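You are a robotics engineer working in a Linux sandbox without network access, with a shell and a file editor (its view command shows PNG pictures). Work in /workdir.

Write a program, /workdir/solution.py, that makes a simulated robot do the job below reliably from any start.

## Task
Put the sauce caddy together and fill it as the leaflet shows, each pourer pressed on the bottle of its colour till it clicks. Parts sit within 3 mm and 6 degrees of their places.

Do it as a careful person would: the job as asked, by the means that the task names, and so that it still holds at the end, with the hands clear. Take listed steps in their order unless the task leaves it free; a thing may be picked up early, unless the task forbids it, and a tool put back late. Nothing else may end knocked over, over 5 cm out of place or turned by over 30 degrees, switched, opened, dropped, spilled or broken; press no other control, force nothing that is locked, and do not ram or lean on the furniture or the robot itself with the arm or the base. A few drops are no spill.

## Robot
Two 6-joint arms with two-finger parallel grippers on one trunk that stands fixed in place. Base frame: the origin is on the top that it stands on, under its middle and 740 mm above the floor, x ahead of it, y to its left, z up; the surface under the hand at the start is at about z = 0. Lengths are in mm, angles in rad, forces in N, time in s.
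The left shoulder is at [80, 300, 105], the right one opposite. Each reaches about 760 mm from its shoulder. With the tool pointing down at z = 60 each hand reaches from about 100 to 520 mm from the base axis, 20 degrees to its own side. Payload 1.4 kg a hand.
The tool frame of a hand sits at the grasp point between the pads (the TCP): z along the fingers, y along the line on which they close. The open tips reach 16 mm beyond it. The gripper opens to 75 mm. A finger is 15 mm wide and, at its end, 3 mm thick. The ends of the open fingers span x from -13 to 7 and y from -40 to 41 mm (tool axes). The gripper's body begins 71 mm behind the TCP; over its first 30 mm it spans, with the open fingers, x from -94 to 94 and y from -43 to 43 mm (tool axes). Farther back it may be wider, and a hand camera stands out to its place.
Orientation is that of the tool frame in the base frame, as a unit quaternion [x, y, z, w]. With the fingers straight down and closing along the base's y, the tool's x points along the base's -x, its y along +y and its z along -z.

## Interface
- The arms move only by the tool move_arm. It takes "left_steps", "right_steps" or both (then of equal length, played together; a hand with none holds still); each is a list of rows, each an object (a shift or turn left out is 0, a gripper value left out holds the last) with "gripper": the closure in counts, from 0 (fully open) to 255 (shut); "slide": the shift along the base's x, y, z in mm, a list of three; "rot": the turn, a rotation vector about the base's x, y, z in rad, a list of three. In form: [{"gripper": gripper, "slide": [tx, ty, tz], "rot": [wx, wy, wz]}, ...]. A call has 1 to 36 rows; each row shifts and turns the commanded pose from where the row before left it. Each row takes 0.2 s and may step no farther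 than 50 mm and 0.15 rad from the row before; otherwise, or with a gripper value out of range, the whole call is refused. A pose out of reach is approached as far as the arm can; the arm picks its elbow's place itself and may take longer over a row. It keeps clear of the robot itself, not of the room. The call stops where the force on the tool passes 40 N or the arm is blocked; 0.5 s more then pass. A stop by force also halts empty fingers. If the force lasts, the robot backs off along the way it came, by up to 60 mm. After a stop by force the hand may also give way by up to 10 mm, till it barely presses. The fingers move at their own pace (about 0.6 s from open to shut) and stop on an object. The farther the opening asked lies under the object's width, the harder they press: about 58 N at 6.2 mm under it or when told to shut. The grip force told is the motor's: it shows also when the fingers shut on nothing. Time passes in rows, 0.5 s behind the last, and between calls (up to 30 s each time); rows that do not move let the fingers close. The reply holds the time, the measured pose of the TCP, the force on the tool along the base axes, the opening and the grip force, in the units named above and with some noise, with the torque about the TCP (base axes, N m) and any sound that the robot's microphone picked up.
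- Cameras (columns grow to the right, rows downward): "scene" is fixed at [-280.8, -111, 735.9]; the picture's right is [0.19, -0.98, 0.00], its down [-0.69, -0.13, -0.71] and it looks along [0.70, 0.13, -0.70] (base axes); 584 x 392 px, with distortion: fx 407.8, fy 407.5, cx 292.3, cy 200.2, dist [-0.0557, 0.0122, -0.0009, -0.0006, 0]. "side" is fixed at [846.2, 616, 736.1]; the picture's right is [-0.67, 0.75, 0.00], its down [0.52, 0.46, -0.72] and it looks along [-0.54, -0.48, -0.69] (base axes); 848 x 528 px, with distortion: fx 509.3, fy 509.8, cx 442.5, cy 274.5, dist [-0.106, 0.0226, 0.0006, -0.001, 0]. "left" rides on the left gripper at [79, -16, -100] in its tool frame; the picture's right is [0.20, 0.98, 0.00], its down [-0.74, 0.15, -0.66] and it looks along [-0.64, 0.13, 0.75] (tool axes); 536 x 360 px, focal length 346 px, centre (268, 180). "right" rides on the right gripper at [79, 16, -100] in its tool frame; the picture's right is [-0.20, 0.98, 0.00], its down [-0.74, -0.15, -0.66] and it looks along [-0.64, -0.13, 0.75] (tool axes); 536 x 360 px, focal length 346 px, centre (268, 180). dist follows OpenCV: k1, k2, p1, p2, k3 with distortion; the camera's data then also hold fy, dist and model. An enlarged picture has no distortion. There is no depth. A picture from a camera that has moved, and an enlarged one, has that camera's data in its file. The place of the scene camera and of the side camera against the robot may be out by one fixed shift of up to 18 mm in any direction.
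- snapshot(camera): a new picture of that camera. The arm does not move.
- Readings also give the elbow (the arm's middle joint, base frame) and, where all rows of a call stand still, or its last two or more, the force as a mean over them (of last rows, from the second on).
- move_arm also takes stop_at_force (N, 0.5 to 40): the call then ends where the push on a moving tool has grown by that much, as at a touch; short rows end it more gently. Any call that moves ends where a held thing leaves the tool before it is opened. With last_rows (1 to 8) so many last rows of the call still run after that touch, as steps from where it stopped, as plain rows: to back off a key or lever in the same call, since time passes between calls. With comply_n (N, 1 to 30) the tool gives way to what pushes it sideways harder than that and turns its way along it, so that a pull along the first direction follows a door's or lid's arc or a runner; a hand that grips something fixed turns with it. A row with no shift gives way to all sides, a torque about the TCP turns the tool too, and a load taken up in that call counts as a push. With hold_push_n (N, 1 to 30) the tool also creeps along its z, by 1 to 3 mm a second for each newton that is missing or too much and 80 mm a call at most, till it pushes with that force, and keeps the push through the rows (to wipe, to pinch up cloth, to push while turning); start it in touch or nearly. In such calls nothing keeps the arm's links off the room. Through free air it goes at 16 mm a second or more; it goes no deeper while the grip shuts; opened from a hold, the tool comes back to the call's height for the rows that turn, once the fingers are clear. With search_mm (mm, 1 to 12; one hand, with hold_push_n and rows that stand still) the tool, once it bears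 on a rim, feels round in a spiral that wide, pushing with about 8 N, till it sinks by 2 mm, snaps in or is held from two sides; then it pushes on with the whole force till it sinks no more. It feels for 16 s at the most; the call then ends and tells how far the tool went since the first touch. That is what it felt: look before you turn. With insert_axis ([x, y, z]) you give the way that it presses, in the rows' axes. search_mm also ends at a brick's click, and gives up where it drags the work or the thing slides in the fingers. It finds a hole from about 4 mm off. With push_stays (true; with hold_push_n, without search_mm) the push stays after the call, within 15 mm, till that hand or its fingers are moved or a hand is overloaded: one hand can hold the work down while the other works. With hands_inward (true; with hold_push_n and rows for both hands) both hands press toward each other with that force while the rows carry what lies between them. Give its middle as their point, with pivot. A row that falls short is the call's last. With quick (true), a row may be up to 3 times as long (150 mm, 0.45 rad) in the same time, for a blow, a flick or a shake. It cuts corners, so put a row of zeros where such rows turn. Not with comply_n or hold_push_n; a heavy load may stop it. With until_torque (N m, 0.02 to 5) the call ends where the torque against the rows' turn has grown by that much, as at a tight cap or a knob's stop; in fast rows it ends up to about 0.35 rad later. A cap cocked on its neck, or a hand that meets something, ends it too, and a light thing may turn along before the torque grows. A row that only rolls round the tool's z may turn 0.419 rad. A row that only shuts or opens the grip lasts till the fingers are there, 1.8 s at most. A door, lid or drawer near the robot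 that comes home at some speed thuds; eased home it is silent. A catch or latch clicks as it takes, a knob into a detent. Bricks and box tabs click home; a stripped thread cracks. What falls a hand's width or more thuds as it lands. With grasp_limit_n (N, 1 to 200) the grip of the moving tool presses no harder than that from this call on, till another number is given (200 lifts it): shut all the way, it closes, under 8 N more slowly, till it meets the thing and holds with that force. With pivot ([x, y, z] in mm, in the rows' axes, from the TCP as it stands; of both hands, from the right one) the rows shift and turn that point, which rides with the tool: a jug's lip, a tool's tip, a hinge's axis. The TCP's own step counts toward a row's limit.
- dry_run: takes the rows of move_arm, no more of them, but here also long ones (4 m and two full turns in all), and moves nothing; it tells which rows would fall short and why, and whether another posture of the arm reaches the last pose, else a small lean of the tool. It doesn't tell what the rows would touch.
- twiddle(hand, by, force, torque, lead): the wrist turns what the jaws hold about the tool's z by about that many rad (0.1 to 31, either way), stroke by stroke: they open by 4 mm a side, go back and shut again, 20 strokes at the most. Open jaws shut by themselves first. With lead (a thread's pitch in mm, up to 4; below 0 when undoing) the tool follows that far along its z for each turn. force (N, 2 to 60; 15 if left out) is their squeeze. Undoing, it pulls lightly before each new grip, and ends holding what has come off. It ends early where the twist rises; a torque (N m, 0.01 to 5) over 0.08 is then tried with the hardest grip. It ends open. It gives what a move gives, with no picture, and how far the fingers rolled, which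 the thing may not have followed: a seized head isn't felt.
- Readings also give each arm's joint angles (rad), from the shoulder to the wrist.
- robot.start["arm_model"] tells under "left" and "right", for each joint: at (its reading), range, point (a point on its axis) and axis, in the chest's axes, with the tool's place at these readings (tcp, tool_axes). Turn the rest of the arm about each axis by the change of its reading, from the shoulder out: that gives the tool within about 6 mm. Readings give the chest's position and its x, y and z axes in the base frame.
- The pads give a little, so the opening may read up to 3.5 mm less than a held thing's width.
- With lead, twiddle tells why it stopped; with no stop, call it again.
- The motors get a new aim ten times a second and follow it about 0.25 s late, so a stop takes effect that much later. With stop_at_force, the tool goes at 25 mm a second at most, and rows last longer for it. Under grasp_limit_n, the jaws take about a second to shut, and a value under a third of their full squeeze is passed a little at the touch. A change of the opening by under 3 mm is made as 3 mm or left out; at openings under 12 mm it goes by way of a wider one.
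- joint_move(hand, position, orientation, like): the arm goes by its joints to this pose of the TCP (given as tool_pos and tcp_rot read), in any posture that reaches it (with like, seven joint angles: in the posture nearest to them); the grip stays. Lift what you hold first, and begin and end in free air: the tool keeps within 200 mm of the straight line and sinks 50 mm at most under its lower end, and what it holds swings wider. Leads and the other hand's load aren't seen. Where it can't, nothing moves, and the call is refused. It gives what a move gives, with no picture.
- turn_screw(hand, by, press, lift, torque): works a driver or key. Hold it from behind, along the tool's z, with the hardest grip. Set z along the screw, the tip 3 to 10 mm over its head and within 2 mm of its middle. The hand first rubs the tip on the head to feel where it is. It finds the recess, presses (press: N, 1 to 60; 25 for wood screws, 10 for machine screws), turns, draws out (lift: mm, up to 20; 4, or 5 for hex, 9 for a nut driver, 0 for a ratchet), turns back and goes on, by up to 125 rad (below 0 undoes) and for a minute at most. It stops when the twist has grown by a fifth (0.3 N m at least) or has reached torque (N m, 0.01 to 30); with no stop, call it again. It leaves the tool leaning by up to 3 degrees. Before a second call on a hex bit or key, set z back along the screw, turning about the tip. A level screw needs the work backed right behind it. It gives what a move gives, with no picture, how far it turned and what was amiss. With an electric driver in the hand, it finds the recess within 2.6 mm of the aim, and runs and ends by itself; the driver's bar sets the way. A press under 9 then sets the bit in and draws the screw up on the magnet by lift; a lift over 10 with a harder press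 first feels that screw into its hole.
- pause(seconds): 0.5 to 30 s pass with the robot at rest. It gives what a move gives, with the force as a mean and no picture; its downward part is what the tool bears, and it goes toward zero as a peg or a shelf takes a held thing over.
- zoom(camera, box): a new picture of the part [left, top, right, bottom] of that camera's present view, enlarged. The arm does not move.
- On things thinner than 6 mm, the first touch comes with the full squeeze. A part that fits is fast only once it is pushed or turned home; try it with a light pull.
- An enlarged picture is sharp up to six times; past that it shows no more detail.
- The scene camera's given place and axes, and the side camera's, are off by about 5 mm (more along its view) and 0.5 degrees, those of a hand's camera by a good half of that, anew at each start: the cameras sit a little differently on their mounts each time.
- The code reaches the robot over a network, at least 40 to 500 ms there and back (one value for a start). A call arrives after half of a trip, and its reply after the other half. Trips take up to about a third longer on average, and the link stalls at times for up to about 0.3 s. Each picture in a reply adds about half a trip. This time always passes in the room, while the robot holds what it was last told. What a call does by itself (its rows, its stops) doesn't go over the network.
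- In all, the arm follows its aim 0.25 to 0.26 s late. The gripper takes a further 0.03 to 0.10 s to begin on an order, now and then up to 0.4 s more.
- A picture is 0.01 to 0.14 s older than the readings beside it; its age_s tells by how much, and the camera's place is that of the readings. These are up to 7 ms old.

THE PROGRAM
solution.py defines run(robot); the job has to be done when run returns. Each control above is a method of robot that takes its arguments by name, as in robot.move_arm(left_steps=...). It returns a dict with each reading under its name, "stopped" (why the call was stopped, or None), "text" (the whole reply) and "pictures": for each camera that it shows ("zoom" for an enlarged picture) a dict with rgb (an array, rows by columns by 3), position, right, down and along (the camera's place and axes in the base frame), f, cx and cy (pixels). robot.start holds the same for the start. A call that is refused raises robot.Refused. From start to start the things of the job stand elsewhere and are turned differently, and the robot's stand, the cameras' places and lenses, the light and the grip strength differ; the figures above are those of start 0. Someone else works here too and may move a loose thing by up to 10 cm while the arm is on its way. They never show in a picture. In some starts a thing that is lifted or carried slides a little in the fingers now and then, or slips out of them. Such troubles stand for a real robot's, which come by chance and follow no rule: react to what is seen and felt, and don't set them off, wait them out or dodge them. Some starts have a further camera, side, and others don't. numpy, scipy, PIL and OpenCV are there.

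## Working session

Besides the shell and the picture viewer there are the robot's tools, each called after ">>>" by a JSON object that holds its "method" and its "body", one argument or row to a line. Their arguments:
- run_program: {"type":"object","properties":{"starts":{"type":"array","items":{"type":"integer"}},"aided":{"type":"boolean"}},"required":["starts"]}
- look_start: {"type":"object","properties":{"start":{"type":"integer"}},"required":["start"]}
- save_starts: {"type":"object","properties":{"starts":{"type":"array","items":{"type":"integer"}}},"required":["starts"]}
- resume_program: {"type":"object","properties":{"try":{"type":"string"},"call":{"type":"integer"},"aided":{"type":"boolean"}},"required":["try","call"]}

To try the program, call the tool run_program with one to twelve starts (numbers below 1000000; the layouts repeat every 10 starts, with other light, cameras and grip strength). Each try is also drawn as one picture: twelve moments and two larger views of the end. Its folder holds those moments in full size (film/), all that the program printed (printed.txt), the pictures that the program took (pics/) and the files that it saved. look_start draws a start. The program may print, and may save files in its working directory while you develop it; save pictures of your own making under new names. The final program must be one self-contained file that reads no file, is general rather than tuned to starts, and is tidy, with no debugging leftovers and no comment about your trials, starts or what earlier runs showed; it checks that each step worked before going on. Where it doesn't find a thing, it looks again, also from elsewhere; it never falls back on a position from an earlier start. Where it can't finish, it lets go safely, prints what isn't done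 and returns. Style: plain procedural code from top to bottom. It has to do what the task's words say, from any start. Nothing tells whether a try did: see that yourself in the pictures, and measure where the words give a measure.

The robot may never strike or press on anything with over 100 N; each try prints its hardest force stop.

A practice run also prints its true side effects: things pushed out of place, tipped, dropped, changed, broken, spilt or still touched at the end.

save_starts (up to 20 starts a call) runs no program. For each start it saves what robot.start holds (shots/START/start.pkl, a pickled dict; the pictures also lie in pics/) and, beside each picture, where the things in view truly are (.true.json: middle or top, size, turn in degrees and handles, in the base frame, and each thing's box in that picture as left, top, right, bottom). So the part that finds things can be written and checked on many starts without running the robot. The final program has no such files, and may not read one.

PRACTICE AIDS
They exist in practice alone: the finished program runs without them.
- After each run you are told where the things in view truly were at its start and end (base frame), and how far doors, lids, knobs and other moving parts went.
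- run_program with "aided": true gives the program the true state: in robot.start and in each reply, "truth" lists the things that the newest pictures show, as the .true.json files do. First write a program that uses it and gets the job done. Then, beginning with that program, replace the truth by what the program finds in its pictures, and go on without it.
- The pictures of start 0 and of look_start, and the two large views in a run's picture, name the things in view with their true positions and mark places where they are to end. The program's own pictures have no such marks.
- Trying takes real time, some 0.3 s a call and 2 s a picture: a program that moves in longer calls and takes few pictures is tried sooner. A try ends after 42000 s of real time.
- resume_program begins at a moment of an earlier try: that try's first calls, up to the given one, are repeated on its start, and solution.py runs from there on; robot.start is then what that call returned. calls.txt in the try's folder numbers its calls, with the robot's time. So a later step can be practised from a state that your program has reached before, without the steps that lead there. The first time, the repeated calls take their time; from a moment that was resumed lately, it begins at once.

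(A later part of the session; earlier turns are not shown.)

```bash
cd /workdir; cat src/i_skills.py src/z_run.py
```

```text
# ------------------------------------------------------------------ checking things

def unsettle(name, factor=1.0):
    """Allow for a thing having shifted unseen, in the ways that what it rests on leaves free."""
    carrier, pose = rests_on[name], belief[name]
    if carrier in SIDE:
        doubt(name, factor * sigmas((0.6, 0.1, 0.6), (0.1, 0.7, 0.1)), inv(pose))
    elif name in BOARDS:
        doubt(name, factor * sigmas((0.7, 0.2, 0.4), (0.5, 0.4, 0.2)))
    elif carrier in BOTTLES:
        doubt(name, factor * sigmas(0.4, (0.7, 0.7, 0)) * (name not in rig["clicked"]))
    else:
        doubt(name, factor * on_table(1, 0.5 if name not in SMALL else 1.5 * (lean(pose) > 1), pose))


def check(name, pictures):
    """Whether a thing is about where it is believed to be; None if the pictures can't tell.

    While it fits poorly it is given ever more leeway, and the best fit is kept.
    """
    before = remember()
    best = (0.0, before)
    for level, factor in enumerate((0.2, 1.5, 5, 12)):
        recall(before)
        unsettle(name, factor)
        share = confirm(name, pictures)
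        if share is None:
            return None
        if share - 0.04 * level > max(best[0], FITS - 0.02):
            best = (share - 0.04 * level, remember())
        if best[0] > FITS_WELL - 0.04 * level:
            break
    recall(best[1])
    return bool(best[0] > 0)


def look(hand, names, thorough=False):
    """Check things with a hand's camera, and with the others too if need be. True if none of them is amiss."""
    pictures = [take_picture(hand)]
    if thorough:
        pictures += close_ups(names) + ([] if is_parked(OTHER[hand]) else [take_picture(OTHER[hand])])
    amiss = set()
    for name in names:
        verdict = check(name, pictures)
        if not verdict and not thorough:
            verdict = check(name, pictures + close_ups([name]))
        if verdict is False:
            amiss.add(name)
    rig["doubtful"] |= amiss
    return not amiss



def closer_view(hand, name):
    """A picture of a thing from near by."""
    return view_of(hand, apply(pose_of(name), MODELS[name]["skin"]), 170, 380, 30)


# ------------------------------------------------------------------ handling things

def take_hold(name, hand, grasp):
    """Close a hand on a thing; the grasp is the tool's pose in the thing's frame."""
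    carrier, width = rests_on[name], width_at(name, grasp)
    park(OTHER[hand])
    set_opening(hand, width + spare_for(name))
    need(travel(hand, solve(hand, backed_off(name, carrier, pose_of(name) @ grasp))[0]), f"no way to the {name}")
    unsettle(name)
    names = [other for other in (carrier, name) if other in MODELS]
    need(look(hand, names, name in BOARDS or carrier in SIDE), f"the {name} is not where it was")
    slide_to(hand, backed_off(name, carrier, pose_of(name) @ grasp))
    reached = slide_to(hand, pose_of(name) @ grasp, 5, stop_at_force=12)
    if reached:
        settle(hand, pose_of(name) @ grasp, 0.6)
        if width != MODELS[name]["grip"]:  # for a board's edges the fingertips go down to what it lies on
            slide_to(hand, pose_of(name) @ grasp @ shift(0, 0, 9), 1.5, stop_at_force=6)
        set_opening(hand, 0, grasp_limit_n=40 if name in BOTTLES + POTS else 200)
    else:
        shun(hand)
    say('gripped', name, 'width', arms[hand]['opening'], 'force', rig['reply'][hand + '_grasp_force'])
    if not (reached and width - 5 < arms[hand]["opening"] < width + 3):
        rig["doubtful"].add(name)
        let_go(name, hand, width)
        raise Setback(f"the fingers missed the {name}")


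def let_go(name, hand, width):
    set_opening(hand, width + spare_for(name))
    slide_to(hand, backed_off(name, rests_on[name], pose_of(hand)), 8)


def grasp_thing(name, hand, grasp):
    """Take hold of a thing so that it moves with the hand from now on."""
    take_hold(name, hand, grasp)
    off = to_step(inv(pose_of(hand)) @ pose_of(name) @ grasp) * (1, 0, 1, 0, 1, 0)
    put(name, hand, from_step(off) @ inv(grasp), sigmas(0.55, 0.35))


def pick_up(name, hand, tool, height):
    """Take a thing with the tool at this pose, and lift it."""
    grasp_thing(name, hand, inv(pose_of(name)) @ tool)
    need(slide_to(hand, shift(0, 0, height) @ pose_of(hand), 6), f"the {name} did not come up")


def hand_over(name):
    """Pass a held thing to the other hand, which takes it so that it can set it upright."""
    giver, hold = rests_on[name], inv(belief[name])
    cost, pose, grasp = best_handover(name, giver, hold)
    need(cost < np.inf, f"the {name} can't be set down as it is held")
    say('plan handover', name, giver, 'cost %.1f tilts %.0f %.0f' % (cost, 180 - np.degrees(lean(hold)), 180 - np.degrees(lean(grasp))), pose[:3, 3], hand_gaps(name, giver, hold, grasp[None]))
    need(travel(giver, solve(giver, pose @ hold)[0]), f"no way for the {name}")
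    unsettle(name, 2)
    grasp_thing(name, OTHER[giver], grasp)
    let_go(name, giver, width_at(name, hold))
    park(giver)


def tool_over(name, carrier, place, height, aside=(0, 0)):
    """The pose of the tool that has the thing in it this high above a place on a carrier."""
    return shift(*aside, height) @ pose_of(carrier) @ place @ inv(belief[name])


def height_over(name, carrier, place):
    return pose_of(name)[2, 3] - (pose_of(carrier) @ place)[2, 3]


def steady(name, carrier, place, height, tries=5, aside=(0, 0)):
    """Trim the command until the foot of a held thing is right above its place. Gives what is left, in tolerances."""
    skin, tolerance = MODELS[name]["skin"], 0.4 if name in BOARDS else 0.5 if name in POURERS else 0.7
    foot = apply(belief[name], skin[skin[:, 2] == 0])
    return settle(rests_on[name], tool_over(name, carrier, place, height, aside), tolerance, foot, tries) / tolerance


def line_up(name, carrier, place, height, aside=(0, 0), looks=4):
    """Hold a thing above its place, and correct until the cameras see it there."""
    hand, names = rests_on[name], keys_of(carrier)[::-1] + [name] + carried_by(name)
    for other in names:
        unsettle(other, 1 if other == name else 0.5)
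    for attempt in range(looks):
        need(look(hand, names, carrier is not None), f"the {name} or its place is not where it was")
        if attempt and steady(name, carrier, place, height, 0, aside) < 1.5:
            return
        need(slide_to(hand, tool_over(name, carrier, place, height, aside), 5), f"the {name} met something")
        steady(name, carrier, place, height, 5, aside)


def feel_down(name, carrier, place, heights, aside, limit):
    """Lower a held thing step by step, keeping it over its place. False once the push on it has grown by the limit."""
    hand, pushes = rests_on[name], []
    for height in heights:
        trim(hand, np.array([0.5, 0.5, 0, 0.5, 0.5, 0.5]))
        moved = slide_to(hand, tool_over(name, carrier, place, height, aside), rest=2)
        pushes.append(arms[hand]["force"][2])
        relative(' feel', name, carrier, place)
        if not moved or pushes[-1] > max(0, pushes[0]) + limit:
            return False
    return True


def lead_in(name, carrier, place):
    """Carry a thing to its place and lower it till it is a few mm short of its seat.

    Where it comes to bear on a rim, it is lifted and tried again a little to the side.
    """
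    hand, clear, snug = rests_on[name], clear_height(carrier), name in BOARDS or carrier in BOTTLES
    outwards = pose_of("caddy")[:2, 1] * (0 if carrier is None or name in BOARDS else -8 if name in POTS else 8)
    need(travel(hand, solve(hand, tool_over(name, carrier, place, clear + 14, outwards))[0]), f"no way for the {name}")
    for attempt in range(12):
        play = (0.6 if name in BOARDS else 0.85) * np.sqrt(max(attempt - 1, 0))
        aside = play * np.array([np.cos(2.4 * attempt), np.sin(2.4 * attempt)])
        line_up(name, carrier, place, clear + 6, aside, 3 if snug else 1)
        relative('lined', name, carrier, place)
        if not snug or feel_down(name, carrier, place, clear + np.arange(4, -6.5, -1.3), aside, 3.5 + 0.2 * attempt):
            slide_to(hand, tool_over(name, carrier, place, 4, aside), 5, stop_at_force=7)
        relative('lowered', name, carrier, place)
        if height_over(name, carrier, place) < 7:
            return
        slide_to(hand, tool_over(name, carrier, place, clear + 8, aside), 5)
        if attempt % 3 == 0:
            closer_view(OTHER[hand], name)
    raise Setback(f"the {name} does not go in")


def press_on(hand):
    """Press a held pourer straight down till it clicks, and ease off the way it came. True if it clicked."""
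    arm = arms[hand]
    start, aims = arm["read"], [arm["aim"]]
    while "snap" not in rig["sounds"] and arm["force"][2] < 35 and len(aims) < 30:
        stray = between(arm["read"], start) * (0.5, 0.5, 0, 0.6, 0.6, 0.6)
        aims.append(stepped(arm["aim"], stray - (0, 0, 2 if arm["force"][2] < 28 else 1, 0, 0, 0)))
        moved = send(hand, 3 * aims[-1:])
        relative('press %d' % len(aims), held_by(hand), *PLACES[held_by(hand)])
        if not moved:
            return "snap" in rig["sounds"]
    send(hand, aims[-2::-1] + 2 * aims[:1])
    return "snap" in rig["sounds"]


def set_down(name, carrier, place):
    """Lower a held thing the last few mm onto its seat, let go, and see that it stays."""
    hand = rests_on[name]
    if carrier == "caddy" and name not in BOARDS:
        slide_to(hand, tool_over(name, carrier, place, 2.5), 3, stop_at_force=6)
        line_up(name, carrier, place, 2.5, looks=1)
        slide_to(hand, tool_over(name, carrier, place, 0.5), 2, stop_at_force=6)
        steady(name, carrier, place, 0.5)
    else:
        slide_to(hand, tool_over(name, carrier, place, -1.5 if name in BOARDS else -0.7), 2, stop_at_force=6)
    relative('seated', name, carrier, place)
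    off = to_step(inv(pose_of(carrier) @ place) @ pose_of(name))
    put(name, carrier, place if name in BOARDS else place @ shift(*off[:2], 0), np.zeros(6))
    for other in keys_of(name):
        unsettle(other, 0.5 if other == "caddy" else 1)
    let_go(name, hand, arms[hand]["opening"] + 1)
    need(look(hand, keys_of(name)[::-1] + carried_by(name), carrier is not None), f"the {name} did not stay")
    relative('placed', name, carrier, place)


def nearest_turn(name, carrier, place):
    """A place for a round thing, turned as the thing now is."""
    return place @ rot(Z, heading(inv(pose_of(carrier) @ place) @ pose_of(name)))


def fasten(name, bottle, place):
    """Click a held pourer onto its bottle; then lift the bottle a little by it and set it in the middle of its cell."""
    hand = rests_on[name]
    if not press_on(hand):
        slide_to(hand, tool_over(name, bottle, place, 25), 4)
        unsettle(bottle, 3)
        raise Setback(f"the {name} did not click")
    rig["clicked"].add(name)
    put(bottle, hand, belief[name] @ inv(PLACES[name][1]), sigmas((0.7, 0.7, 0.7), (0.7, 0.7, 0)))
    put(name, bottle, PLACES[name][1], sigmas(0.2, 0.2))
    set_down(bottle, "caddy", nearest_turn(bottle, *PLACES[bottle]))


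def leaving_costs(name, carrier, place):
    """What it costs to leave a held thing at a place on a carrier, for each of its like-looking turns."""
    hand = rests_on[name]
    costs, ways = grade_at(hand, name, carrier, pose_of(carrier) @ place, SPARE_TO_LET_GO, (), inv(belief[name])[None])
    return costs[:, 0] + arm_work(solve(hand, ways[:, 0, 0])[0], true_angles(hand, arms[hand])[None])[:, 0]


def deliver(name, carrier, place):
    """Bring the thing in a hand to a place on a carrier, turned as suits the arm best."""
    costs = leaving_costs(name, carrier, place)
    need(costs.min() < np.inf, f"the {name} can't be set down as it is held")
    place = place @ MODELS[name]["turns"][costs.argmin()]
    rig["sounds"] = ""
    lead_in(name, carrier, place)
    if carrier in BOTTLES:
        fasten(name, carrier, place)
    else:
        set_down(name, carrier, place)


def transfer(name, carrier, place):
    """Bring a thing to a place on a carrier. One that only stands off the middle of its cell is barely lifted."""
    cost, hand, take, _ = best_transfer(name, carrier, place)
    need(cost < np.inf, f"the {name} is out of reach")
    say('plan', name, hand, 'cost %.1f tilt %.0f' % (cost, 180 - np.degrees(lean(take[0]))))
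    if carrier == "caddy" and in_its_cell(name):
        pick_up(name, hand, take[0], 2.5)
        set_down(name, carrier, nearest_turn(name, carrier, place))
    else:
        pick_up(name, hand, take[0], clear_height(rests_on[name]) + 10)
        deliver(name, carrier, place)


def put_aside(name, keep_out=()):
    spot = best_stopover(name, keep_out)[1]
    need(spot is not None, f"no room for the {name}")
    transfer(name, None, spot)


def hand_points(hand, ways, opening):
    """The low points of an arm on its ways."""
    points = arm_balls(hand, solve(hand, ways)[0].reshape(-1, 6), hand_balls(hand, opening))[0].reshape(-1, 3)
    return points[points[:, 2] < 150]


def drag(name, goal):
    """Slide the caddy or the holder over the table, after clearing its way."""
    cost, hand, grasp, others = best_drag(name, goal)
    need(cost < np.inf, f"the {name} can't be moved")
    poses, passed = swept(name, goal)
    say('plan drag', name, hand, 'cost %.1f' % cost, others, between(pose_of(name), goal) * [1, 1, 1, 57, 57, 57])
    for other in others:
        put_aside(other, np.vstack([passed, hand_points(hand, poses @ grasp, 30)]))
    take_hold(name, hand, grasp)
    grip = inv(pose_of(name)) @ pose_of(hand)
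    arrived = all(slide_to(hand, shift(0, 0, 1) @ pose @ grip, 8) for pose in glide(pose_of(name), goal, 7)[1:])
    put(name, None, upright(pose_of(hand) @ inv(grip)), on_table(1.5, 1.5))
    let_go(name, hand, MODELS[name]["grip"])
    need(look(hand, [name], True) and arrived, f"the {name} did not follow")


# ------------------------------------------------------------------ the job

def put_down(name):
    """Get rid of a held thing: a board into the holder, the rest onto the table, or else into the other hand."""
    carrier, places = ("holder", [IN_HOLDER[name]]) if name in BOARDS else (None, free_spots(name, 20))
    costs = [leaving_costs(name, carrier, place).min() for place in places]
    if min(costs, default=np.inf) < OUT_OF_REACH:
        deliver(name, carrier, places[np.argmin(costs)])
    else:
        hand_over(name)


def make_room(name):
    """Put the loose thing aside that is nearest to a fallen one."""
    points = apply(pose_of(name), MODELS[name]["skin"])
    gaps = {other: cdist(points, apply(pose_of(other), MODELS[other]["skin"])).min() for other in loose_things()}
    others = sorted((other for other in gaps if 0 < gaps[other] < 100), key=gaps.get)
    need(others, f"the {name} can't be taken as it lies")
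    put_aside(others[0], points.mean(0) + 90 * np.c_[COMPASS, np.zeros(12)])


def advance(name):
    """Take the next step that brings a part to its place."""
    carrier, place = PLACES[name]
    for hand in SIDE:
        held = held_by(hand)
        if held:
            fits = held in (name, carrier) and leaving_costs(held, *PLACES[held]).min() < OUT_OF_REACH
            return deliver(held, *PLACES[held]) if fits else put_down(held)
    need(not is_lost(name) and not is_lost(carrier), f"the {name} or its place was not found")
    cost = best_transfer(name, carrier, place)[0]
    if in_its_cell(name):
        if cost > 3 * DETOUR and misplacement(name) < (0.7 if cost < np.inf else 0.9):
            return None  # it is near enough not to risk an awkward grasp
    elif cost > DETOUR:
        free_cost, hand, take, leave = best_transfer(name, carrier, place, loose_things())
        if free_cost + DETOUR < cost:
            ways, opening = np.stack([take, leave]), MODELS[name]["grip"] + SPARE_TO_TAKE
            others = blockers(hand, ways, opening, [other for other in loose_things() if other != name])
            if others and free_cost + DETOUR * len(others) < cost:
                aside_cost, spot = best_stopover(others[0], hand_points(hand, ways, opening))
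                if aside_cost < np.inf:
                    return transfer(others[0], None, spot)
        if name not in BOARDS:
            relay_cost, spot = best_stopover(name)
            if relay_cost + DETOUR / 2 < min(cost, OUT_OF_REACH):
                return transfer(name, None, spot)
        if has_fallen(name):
            hold_cost, hand, tool = best_hold(name)
            say('plan hold', name, hand, 'cost %.1f instead of %.1f' % (hold_cost, cost))
            if hold_cost + DETOUR < cost:
                pick_up(name, hand, tool, clear_height(rests_on[name]) + 10)
                return hand_over(name)
            if cost == np.inf:
                return make_room(name)
    if cost == np.inf:
        rig["doubtful"].add(name)
        arrange()
    return transfer(name, carrier, place)


def still_there(name, pictures):
    """Check a thing, and if it seems to be gone, again from near by."""
    verdict = check(name, pictures)
    if verdict or verdict is None and name not in rig["doubtful"]:
        return True
    views = close_ups([name])
    for hand in sorted(SIDE, key=lambda hand: -SIDE[hand] * pose_of(name)[1, 3]):
        views += filter(None, [closer_view(hand, name)])
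        if check(name, views):
            return True
    pictures += views
    return False


def recover():
    """Find out how things stand after a setback."""
    for hand in SIDE:
        raised = shift(0, 0, 50) @ pose_of(hand)
        if raised[2, 3] < 220 and solve(hand, raised)[1] > 1:
            slide_to(hand, raised)
    for hand in SIDE:
        park(hand)
    pictures = tiles() + [take_picture(hand) for hand in SIDE]
    for name in MODELS:
        if name != "leaflet" and not is_lost(name) and (rests_on[name] is None or name in rig["doubtful"]):
            if not still_there(name, pictures) and rests_on[name] not in SIDE and name not in rig["clicked"]:
                lose(name)
    rig["doubtful"].clear()
    rig["unknown"] = [over_the_table(160 if is_lost("handle board") else 100)]
    find_all(["caddy", "holder"] + BOARDS + SMALL, pictures, 4)
    rig["unknown"] = []


def keep_trying(amiss, step):
    """Repeat a step till little is amiss, and look again after each setback."""
    trouble, shaken = "it did not come right", False
    for attempt in range(16):
        try:
            if shaken:
                recover()
            shaken = False
            if amiss() < (0.5 if attempt < 3 else 0.6 if attempt < 6 else 0.9):
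                return
            step()
        except Setback as setback:
            say('SETBACK', setback)
            trouble, shaken = str(setback), True
    need(not shaken and amiss() < 0.9, trouble)


def slide_over(name, goal):
    keep_trying(lambda: length(between(pose_of(name), goal) * (1, 1, 0, 0, 0, 100)) / 20, lambda: drag(name, goal))


def arrange():
    """Slide the caddy and the holder to where the rest of the job is in reach, if they are not there."""
    holder_pose = choose_holder_pose()
    slide_over("caddy", choose_caddy_pose(holder_pose))
    slide_over("holder", holder_pose)


def fit(name):
    keep_trying(lambda: misplacement(name), lambda: advance(name))


def inspect():
    """Look at the filled caddy from several sides, and search for the parts that are not seen in it.

    The dividers are hidden by now; they can't come out from under the handle board.
    """
    for hand in SIDE:
        park(hand)
    pictures = close_ups(["caddy", *PLACES])
    points = np.vstack([apply(pose_of(name), MODELS[name]["skin"][::3]) for name in PLACES])
    for hand in 3 * ["right"] + 3 * ["left"]:
        pictures += filter(None, [view_of(hand, points, 200, 380, 30, pictures)])
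    for name in ["caddy", "handle board", *BOTTLES, *POURERS, *POTS]:
        unsettle(name, 0.5)
        if check(name, pictures) is False:
            rig["doubtful"].add(name)
    if rig["doubtful"]:
        recover()


def assemble():
    for hand in SIDE:
        draw_back(hand)
    try:
        survey()
    except Setback:
        say('SETBACK', 'in the survey')
        survey()
    holder_home = pose_of("holder")
    with suppress(Setback):
        arrange()
    for name in PLACES:
        fit(name)
        if name in POURERS:
            fit(PLACES[name][0])
        if name == BOARDS[-1] and far_from(pose_of("holder"), holder_home):
            with suppress(Setback):
                slide_over("holder", holder_home)
    for share in (0.6, 0.6, 0.7, 0.7, 0.9):
        with suppress(Setback):
            inspect()
        say('INSPECT', unfinished(share), np.array([3 * misplacement(name) for name in PLACES]))
        if not unfinished(share):
            break
        for name in unfinished(share):
            fit(name)


def withdraw(hand):
    """Set down what a hand may still hold, and park it."""
    with suppress(Setback):
        if held_by(hand):
            put_down(held_by(hand))
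    with suppress(Setback):
        held = held_by(hand)
        if held:
            slide_to(hand, shift(0, 0, -pose_of(held)[2, 3] - 10) @ pose_of(hand), 5, stop_at_force=6)
            put(held, None, pose_of(held), on_table(5))
            let_go(held, hand, arms[hand]["opening"])
    with suppress(Setback):
        park(hand)


def run(robot):
    begin(robot)
    try:
        assemble()
    except Setback as trouble:
        print("Gave up:", trouble)
    for hand in sorted(SIDE, key=lambda hand: not held_by(hand)):
        withdraw(hand)
    print("Not done: " + ", ".join(unfinished()) if unfinished() else "The caddy is put together and filled.")
```

```bash
cd /workdir; sed -n 1,330p src/e_vision.py
```

```text
# ------------------------------------------------------------------ calling the robot

class Setback(Exception):
    """Something did not go as planned; the robot has to look again before it goes on."""


def need(condition, trouble):
    if not condition:
        raise Setback(trouble)


def call(control, **arguments):
    try:
        return getattr(rig["robot"], control)(**arguments)
    except rig["robot"].Refused as refusal:
        raise Setback(f"{control} was refused: {refusal}") from refusal


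# ------------------------------------------------------------------ seeing

FITS, FITS_WELL = 0.5, 0.75
FIT_FLOOR = np.diag(sigmas(0.25, 0.1) ** 2)
COMPASS = np.array([(np.cos(a), np.sin(a)) for a in np.arange(12) * np.pi / 6])
TABLE = grid(np.arange(-160, 840, 8), np.arange(-470, 620, 8), [0])


def given_pose(shot):
    T = shift(*shot["position"])
    T[:3, :3] = Rotation.from_matrix(np.array([shot["right"], shot["down"], shot["along"]]).T).as_matrix()
    return T


def tones(rgb):
    """Hue (two values) and brightness, as logarithms."""
    level = np.log(rgb.astype("f4") + 4)
    return np.stack([level[..., 0] - level[..., 1], level[..., 2] - level[..., 1], level.max(-1)], -1)


def planned_picture(camera, shot):
    return dict(camera=camera, f=shot["f"], centre=np.array([shot["cx"], shot["cy"]]) - 0.5,
                size=np.array(shot["rgb"].shape[1::-1]), arms={hand: dict(arms[hand]) for hand in SIDE})


def zoom_box(camera, point, radius):
    """The box that shows a ball about a point in a fixed camera, or None if it is out of view."""
    shot = rig["shots"][camera]
    size = np.array(shot["rgb"].shape[1::-1])
    p = apply(inv(rig["eyes"][camera] @ belief[camera]), point[None])[0]
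    flat = p[:2] / p[2]
    square, bend = flat @ flat, shot.get("dist", (0, 0))
    middle = (shot["cx"], shot["cy"]) + shot["f"] * flat * (1 + bend[0] * square + bend[1] * square ** 2)
    if p[2] < 100 or square > 1.5 or (middle < 0).any() or (middle > size).any():
        return None
    half = size / 2 * np.clip(2 * shot["f"] * radius / p[2] / size[1], 1 / 6, 1)
    middle = np.clip(middle, half, size - half)
    return np.r_[middle - half, middle + half].astype(int).tolist()


def take_picture(camera, point=None, radius=None):
    """A picture of a hand's camera, or of a fixed camera enlarged about a point."""
    if camera in SIDE:
        shot = call("snapshot", camera=camera)["pictures"][camera]
        note_angles(camera, angles_for(camera, given_pose(shot) @ inv(rig["eyes"][camera]))[0])
    else:
        frame = zoom_box(camera, point, radius)
        if frame is None:
            return None
        shot = call("zoom", camera=camera, box=frame)["pictures"]["zoom"]
    sample = tones(shot["rgb"][::6, ::6]).reshape(-1, 3) - np.r_[rig["casts"][camera], 0]
    grey = np.percentile(sample[length(sample[:, :2]) < max(0.15, length(sample[:, :2]).min() + 0.01), 2], 55)
    return dict(planned_picture(camera, shot), rgb=cv2.GaussianBlur(shot["rgb"], (0, 0), 0.9),
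                grey=np.r_[rig["casts"][camera], grey])


def project(picture, points):
    return points[..., :2] / np.maximum(points[..., 2:], 1) * picture["f"] + picture["centre"]


def in_frame(picture, pixels, border=3):
    return ((pixels > border) & (pixels < picture["size"] - 1 - border)).all(-1)


def in_sight(picture, points, ignore=()):
    """Which points lie in a picture with neither the robot nor a known thing before them."""
    camera = camera_pose(picture)
    eye, shown = camera[:3, 3], in_frame(picture, project(picture, apply(inv(camera), points)))
    if not shown.any():
        return shown
    rays = points[shown] - eye
    depth = length(rays)[:, None]
    clear = np.ones(len(rays), bool)
    for hand, posture in picture["arms"].items():
        centres, radii = arm_balls(hand, true_angles(hand, posture), hand_balls(hand, posture["opening"]))
        radii = radii + (1.5 if hand == picture["camera"] else 5)
        gaps = length(centres - eye)
        ahead = rays @ (centres - eye).T / depth
        hit = (gaps ** 2 - ahead ** 2 < radii ** 2) & (ahead > 0) & (ahead < depth) & (gaps > radii + 15)
        clear &= ~hit.any(1)
    for solid in STAND + solids_of([name for name in rests_on if name not in ignore], picture["arms"]):
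        offset, size = solid[0][:3, 3] - eye, length(solid[1])
        near = clear & (offset @ offset - (rays @ offset / depth[:, 0]) ** 2 < size ** 2)
        if near.any():
            clear[near] = ~shadowed(eye + rays[near], eye, solid)
    shown[shown] = clear
    return shown


def cell_of(picture, pixels):
    return np.moveaxis(np.clip(pixels + 0.5, 0, picture["size"] - 1).astype(int), -1, 0)


def tint(picture, pixels, colour):
    """How well the pixels have a colour, from 0 to 1."""
    column, row = cell_of(picture, pixels)
    tone = tones(picture["rgb"][row, column]) - picture["grey"]
    if colour in HUES:
        hue = np.array(HUES[colour])
        strength = tone[..., :2] @ hue / (hue @ hue)
        stray = length(tone[..., :2] - strength[..., None] * hue) / (0.05 + 0.09 * length(hue))
        return np.exp(-0.5 * (stray ** 2 + (np.log(np.maximum(strength, 0.01)) / 0.3) ** 2))
    level = (tone[..., 2] - 0.1) / 0.35 if colour == "white" else (-tone[..., 2] - 0.25) / 0.45
    return np.clip(level, 0, 1) * np.exp(-0.5 * (length(tone[..., :2]) / 0.15) ** 2)


def edge_maps(picture):
    """For each of six directions, how near each pixel is to an edge that runs across it, from 0 to 255."""
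    if "edges" not in picture:
        level = np.log(picture["rgb"].mean(-1, dtype="f4") + 20)
        slopes = np.stack([cv2.Sobel(level, -1, *order) for order in ((1, 0), (0, 1))], -1) / 4
        parts = abs(slopes @ COMPASS[:6].T.astype("f4"))
        across = np.maximum(parts - 1.5 * np.roll(parts, 3, -1), 0) ** 2
        strength = (255 * across / (across + 0.045 ** 2)).astype("u1")
        picture["edges"] = cv2.GaussianBlur(cv2.dilate(strength, np.ones((5, 5))), (0, 0), 2)
    return picture["edges"]


def contour_likeness(name, picture, poses):
    """How much of a thing's outline has edges along it, and not across it."""
    eyes = -(poses[:, None, :3, 3] @ poses[:, :3, :3])[:, 0]
    elevations = np.arcsin(eyes[:, 2] / length(eyes))
    points, directions = np.moveaxis(contours(name)[abs(elevations[:, None] - ELEVATIONS).argmin(1)], 1, 0)
    facing = poses @ rot(Z, np.arctan2(eyes[:, 1], eyes[:, 0]) * ("profile" in MODELS[name]))
    pixels = project(picture, apply(facing, points))
    tangents = project(picture, apply(facing, points + directions)) - pixels
    way = np.round(np.arctan2(tangents[..., 1], tangents[..., 0]) * 6 / np.pi).astype(int)
    column, row = cell_of(picture, pixels)
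    maps = edge_maps(picture)
    lengthwise, crosswise = maps[row, column, (way + 3) % 6] / 255, maps[row, column, way % 6] / 255
    return ((lengthwise - crosswise) * in_frame(picture, pixels)).mean(1)


def likeness(name, picture, poses, shown=slice(None), margin=0.3):
    """How much of a thing's colour there is within its outline and not round it; white is told by its contour."""
    model = MODELS[name]
    if model["colour"] == "white" and "profile" in model:
        return 2 * np.maximum(contour_likeness(name, picture, poses), 0) ** 2
    pixels = project(picture, apply(poses, model["paint"]))
    middle = pixels.mean(1, keepdims=True)
    reach = (pixels - middle) @ COMPASS.T
    rim = np.take_along_axis(pixels, reach.argmax(1)[..., None], 1)
    halo = rim + COMPASS * (2 + margin * reach.max(1).min(1))[:, None, None]
    shares = []
    for spots in ((middle + (1 - margin / 2) * (pixels - middle))[:, shown], halo):
        counted = in_frame(picture, spots)
        shares.append((tint(picture, spots, model["colour"]) * counted).sum(1) / (counted.sum(1) + 1))
    return shares[0] * (1 - shares[1]) ** (2 if "profile" in model else 1)


def roughly_aligned(name, picture, pose, spread):
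    """The pose, among those that are likely, at which a thing best covers its colour."""
    shown = in_sight(picture, apply(pose_of(name, picture["arms"]), MODELS[name]["paint"]), [name])
    root, best = np.linalg.cholesky(spread), np.zeros(6)
    for scale, margin in ((1.3, 0.3), (0.5, 0.1), (0.25, 0.03), (0.15, 0.03)):
        tries = best + scale * chance.normal(size=(400, 6))
        scores = likeness(name, picture, pose @ from_step(tries @ root.T), shown, margin) - 0.004 * (tries ** 2).sum(1)
        best = tries[np.argsort(-scores)[:6]].mean(0)
    return pose @ from_step(root @ best)


def edges_across(image, pixels, normals, reach):
    """The edges that lie within reach pixels across an outline: their offsets and their weights."""
    steps = np.arange(-reach - 2, reach + 3)
    strip = 0
    for aside in (-1.5, 0, 1.5):
        spots = pixels[:, None] + normals[:, None] * steps[:, None] + aside * normals[:, None, ::-1] * (1, -1)
        colours = cv2.remap(image, spots.astype("f4"), None, cv2.INTER_LINEAR, borderMode=cv2.BORDER_REPLICATE)
        strip = strip + colours / np.float32(3)
    change = strip[:, 2:] - strip[:, :-2]
    grey = change.mean(-1)
    size = np.sqrt(grey ** 2 + 2 * length(change - grey[..., None]) ** 2)
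    before, here, after = size[:, :-2], size[:, 1:-1], size[:, 2:]
    offsets = steps[2:-2] + np.clip(0.5 * (before - after) / np.minimum(before - 2 * here + after, -1e-6), -0.5, 0.5)
    contrast = here * ((here >= before) & (here > after)) / (strip[:, 2:-2].mean(-1) + 20)
    return offsets, contrast ** 2 / (contrast ** 2 + 0.06 ** 2)


def visible_outline(name, picture):
    """The part of a thing's outline that a picture should show, or None if that is too little."""
    pose = pose_of(name, picture["arms"])
    points, directions = outline(name, inv(seen_from(picture, name))[:3, 3])
    shown = in_sight(picture, apply(pose, points))
    return (points[shown], directions[shown]) if shown.sum() >= max(20, 0.15 * len(points)) else None


def fit_outline(name, picture, points, directions, spread):
    """Fit a thing's outline to the edges of a picture, from several first guesses.

    Gives its pose against the camera, the inverse covariance of that,
    and the share of the outline that lies on edges.
    """
    def geometry(T):
        inside = apply(T, points)
        pixels = project(picture, inside)
        tangents = project(picture, apply(T, points + 0.1 * directions)) - pixels
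        normals = tangents[:, ::-1] * (1, -1) / (length(tangents)[:, None] + 1e-9)
        pull = np.c_[normals, -(normals * inside[:, :2]).sum(1) / inside[:, 2]] * picture["f"] / inside[:, 2:]
        pull = pull @ T[:3, :3]
        return pixels, normals, np.c_[pull, np.cross(points, pull)]

    def descend(pose, widest):
        for width in np.r_[np.geomspace(max(widest, 1.5 * finest), finest, 5), finest]:
            pixels, normals, slopes = geometry(pose)
            offsets, strengths = edges_across(picture["rgb"], pixels, normals, int(2.5 * width + 2))
            strengths *= in_frame(picture, pixels)[:, None]
            step, drift = np.zeros(6), to_step(inv(expected) @ pose)
            for _ in range(3):
                claims = strengths * np.exp(-0.5 * ((offsets - (slopes @ step)[:, None]) / width) ** 2)
                support = claims.sum(1) / (claims.sum(1) + 0.15)
                targets = (claims * offsets).sum(1) / (claims.sum(1) + 1e-9)
                weighted = slopes.T * support * min(0.5, 60 / len(points)) / width ** 2
                step = np.linalg.solve(weighted @ slopes + prior, weighted @ targets - prior @ drift)
            pose = pose @ from_step(step)
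        drift = to_step(inv(expected) @ pose)
        return support.mean() - 0.002 * drift @ prior @ drift, drift, weighted @ slopes, support.mean()

    first = expected = seen_from(picture, name)
    pixel_mm = np.median(apply(expected, points)[:, 2]) / picture["f"]
    motion = geometry(expected)[2].T @ geometry(expected)[2] / len(points)  # pixels squared for a step
    blur, prior, finest = np.sqrt(np.trace(motion @ spread)), np.linalg.inv(3 * spread), np.hypot(0.8, 0.3 / pixel_mm)
    rough = blur > max(4, 2.5 / pixel_mm)
    if rough:
        first = roughly_aligned(name, picture, expected, spread)
    best = descend(first, 1.5 * min(blur, max(3, 3 / pixel_mm)))
    for _ in range(40 if rough else 4):
        if best[3] < (0.85 if rough else 0.82):
            size = chance.uniform(1, np.clip(blur * pixel_mm, 4, 6)) / pixel_mm
            jump = chance.multivariate_normal(np.zeros(6), np.linalg.inv(motion / size ** 2 + prior / 2))
            rival = descend(expected @ from_step(best[1] + jump), chance.uniform(1, 3) / pixel_mm)
            best = rival if rival[0] > best[0] else best
    _, drift, information, support = best
    unpulled = np.linalg.solve(information + 1e-2 * prior, prior @ drift)
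    return expected @ from_step(drift + unpulled), information, support


def fit_noise(name, picture, points):
    """The covariance that every fit has; a thing's distance shows only in its size."""
    middle = points.mean(0)
    depth = np.r_[0.15 * (middle - inv(seen_from(picture, name))[:3, 3]) / length(points - middle).mean(), 0, 0, 0]
    return FIT_FLOOR + np.outer(depth, depth)


def observe(name, picture):
    """Look for a thing where it is believed to be, and learn from it if it is there.

    Gives the share of its outline that fits, or None if the picture can't tell.
    """
    lines = picture and visible_outline(name, picture)
    if not lines:
        return None
    if picture["camera"] in SIDE:
        age_slack(picture["camera"], picture["arms"][picture["camera"]]["q"])
    slope = sensitivity(picture, name)
    spread = slope @ covariance @ slope.T + fit_noise(name, picture, lines[0])
    pose, information, support = fit_outline(name, picture, *lines, spread)
    miss = to_step(inv(seen_from(picture, name)) @ pose)
    weight = information @ np.linalg.inv(np.eye(6) + spread @ information)
    if miss @ weight @ miss > 30:
        return min(support, FITS - 0.15)
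    if support > FITS:
        absorb(slope, miss, weight)
    return support



def confirm(name, pictures):
    """How well the pictures that show most of a thing agree that it is where it is believed to be.

    Gives the share of its outline that fits; 0 if they don't agree, and then nothing is learnt; None if none can tell.
    """
    def detail(picture):
        lines = visible_outline(name, picture)
        return len(lines[0]) * min(picture["f"] / length(seen_from(picture, name)[:3, 3]), 2) if lines else 0

    before = remember()
    shares = [observe(name, picture) for picture in sorted(pictures, key=detail, reverse=True)[:8]]
    shares = [share for share in shares if share is not None]
    if not shares:
        return None
    if np.mean(shares + [FITS - 0.08]) > FITS:
        return np.mean(shares)
    recall(before)
    return 0.0


def adjust(names, pictures, spread):
    """Find the errors of the rig and the poses of these things anew, so that they agree with all the pictures at once.

    The spread is how far a thing may be from where a picture is now expected to show it, in mm and degrees.
    """
    for hand in SIDE:
        belief[hand, "slack"] = np.zeros(6)
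    sightings = []
    for picture in pictures:
        for name in names:
            lines = visible_outline(name, picture)
            if lines:
                slope = sensitivity(picture, name)
                leeway = np.diag(sigmas(*spread) ** 2) if spread else slope @ covariance @ slope.T + FIT_FLOOR
                pose, information, support = fit_outline(name, picture, *lines, leeway)
                if support > FITS + 0.1:
                    sightings.append((name, picture, pose, information))
    firm = np.flatnonzero(first_doubts > 0)
    slack = np.r_[tuple(SPAN[hand, "slack"] for hand in SIDE)]
    free = np.setdiff1d(firm, slack)
    for limit in (300, 60, 20, 10, 10):
        offset = np.zeros(len(covariance))
        for key, first in first_belief.items():
            offset[SPAN[key]] = belief[key] - first if first.ndim == 1 else to_step(inv(first) @ belief[key])
        total, pull = np.diag(1 / first_doubts[free] ** 2), -offset[free] / first_doubts[free] ** 2
        for name, picture, pose, information in sightings:
```

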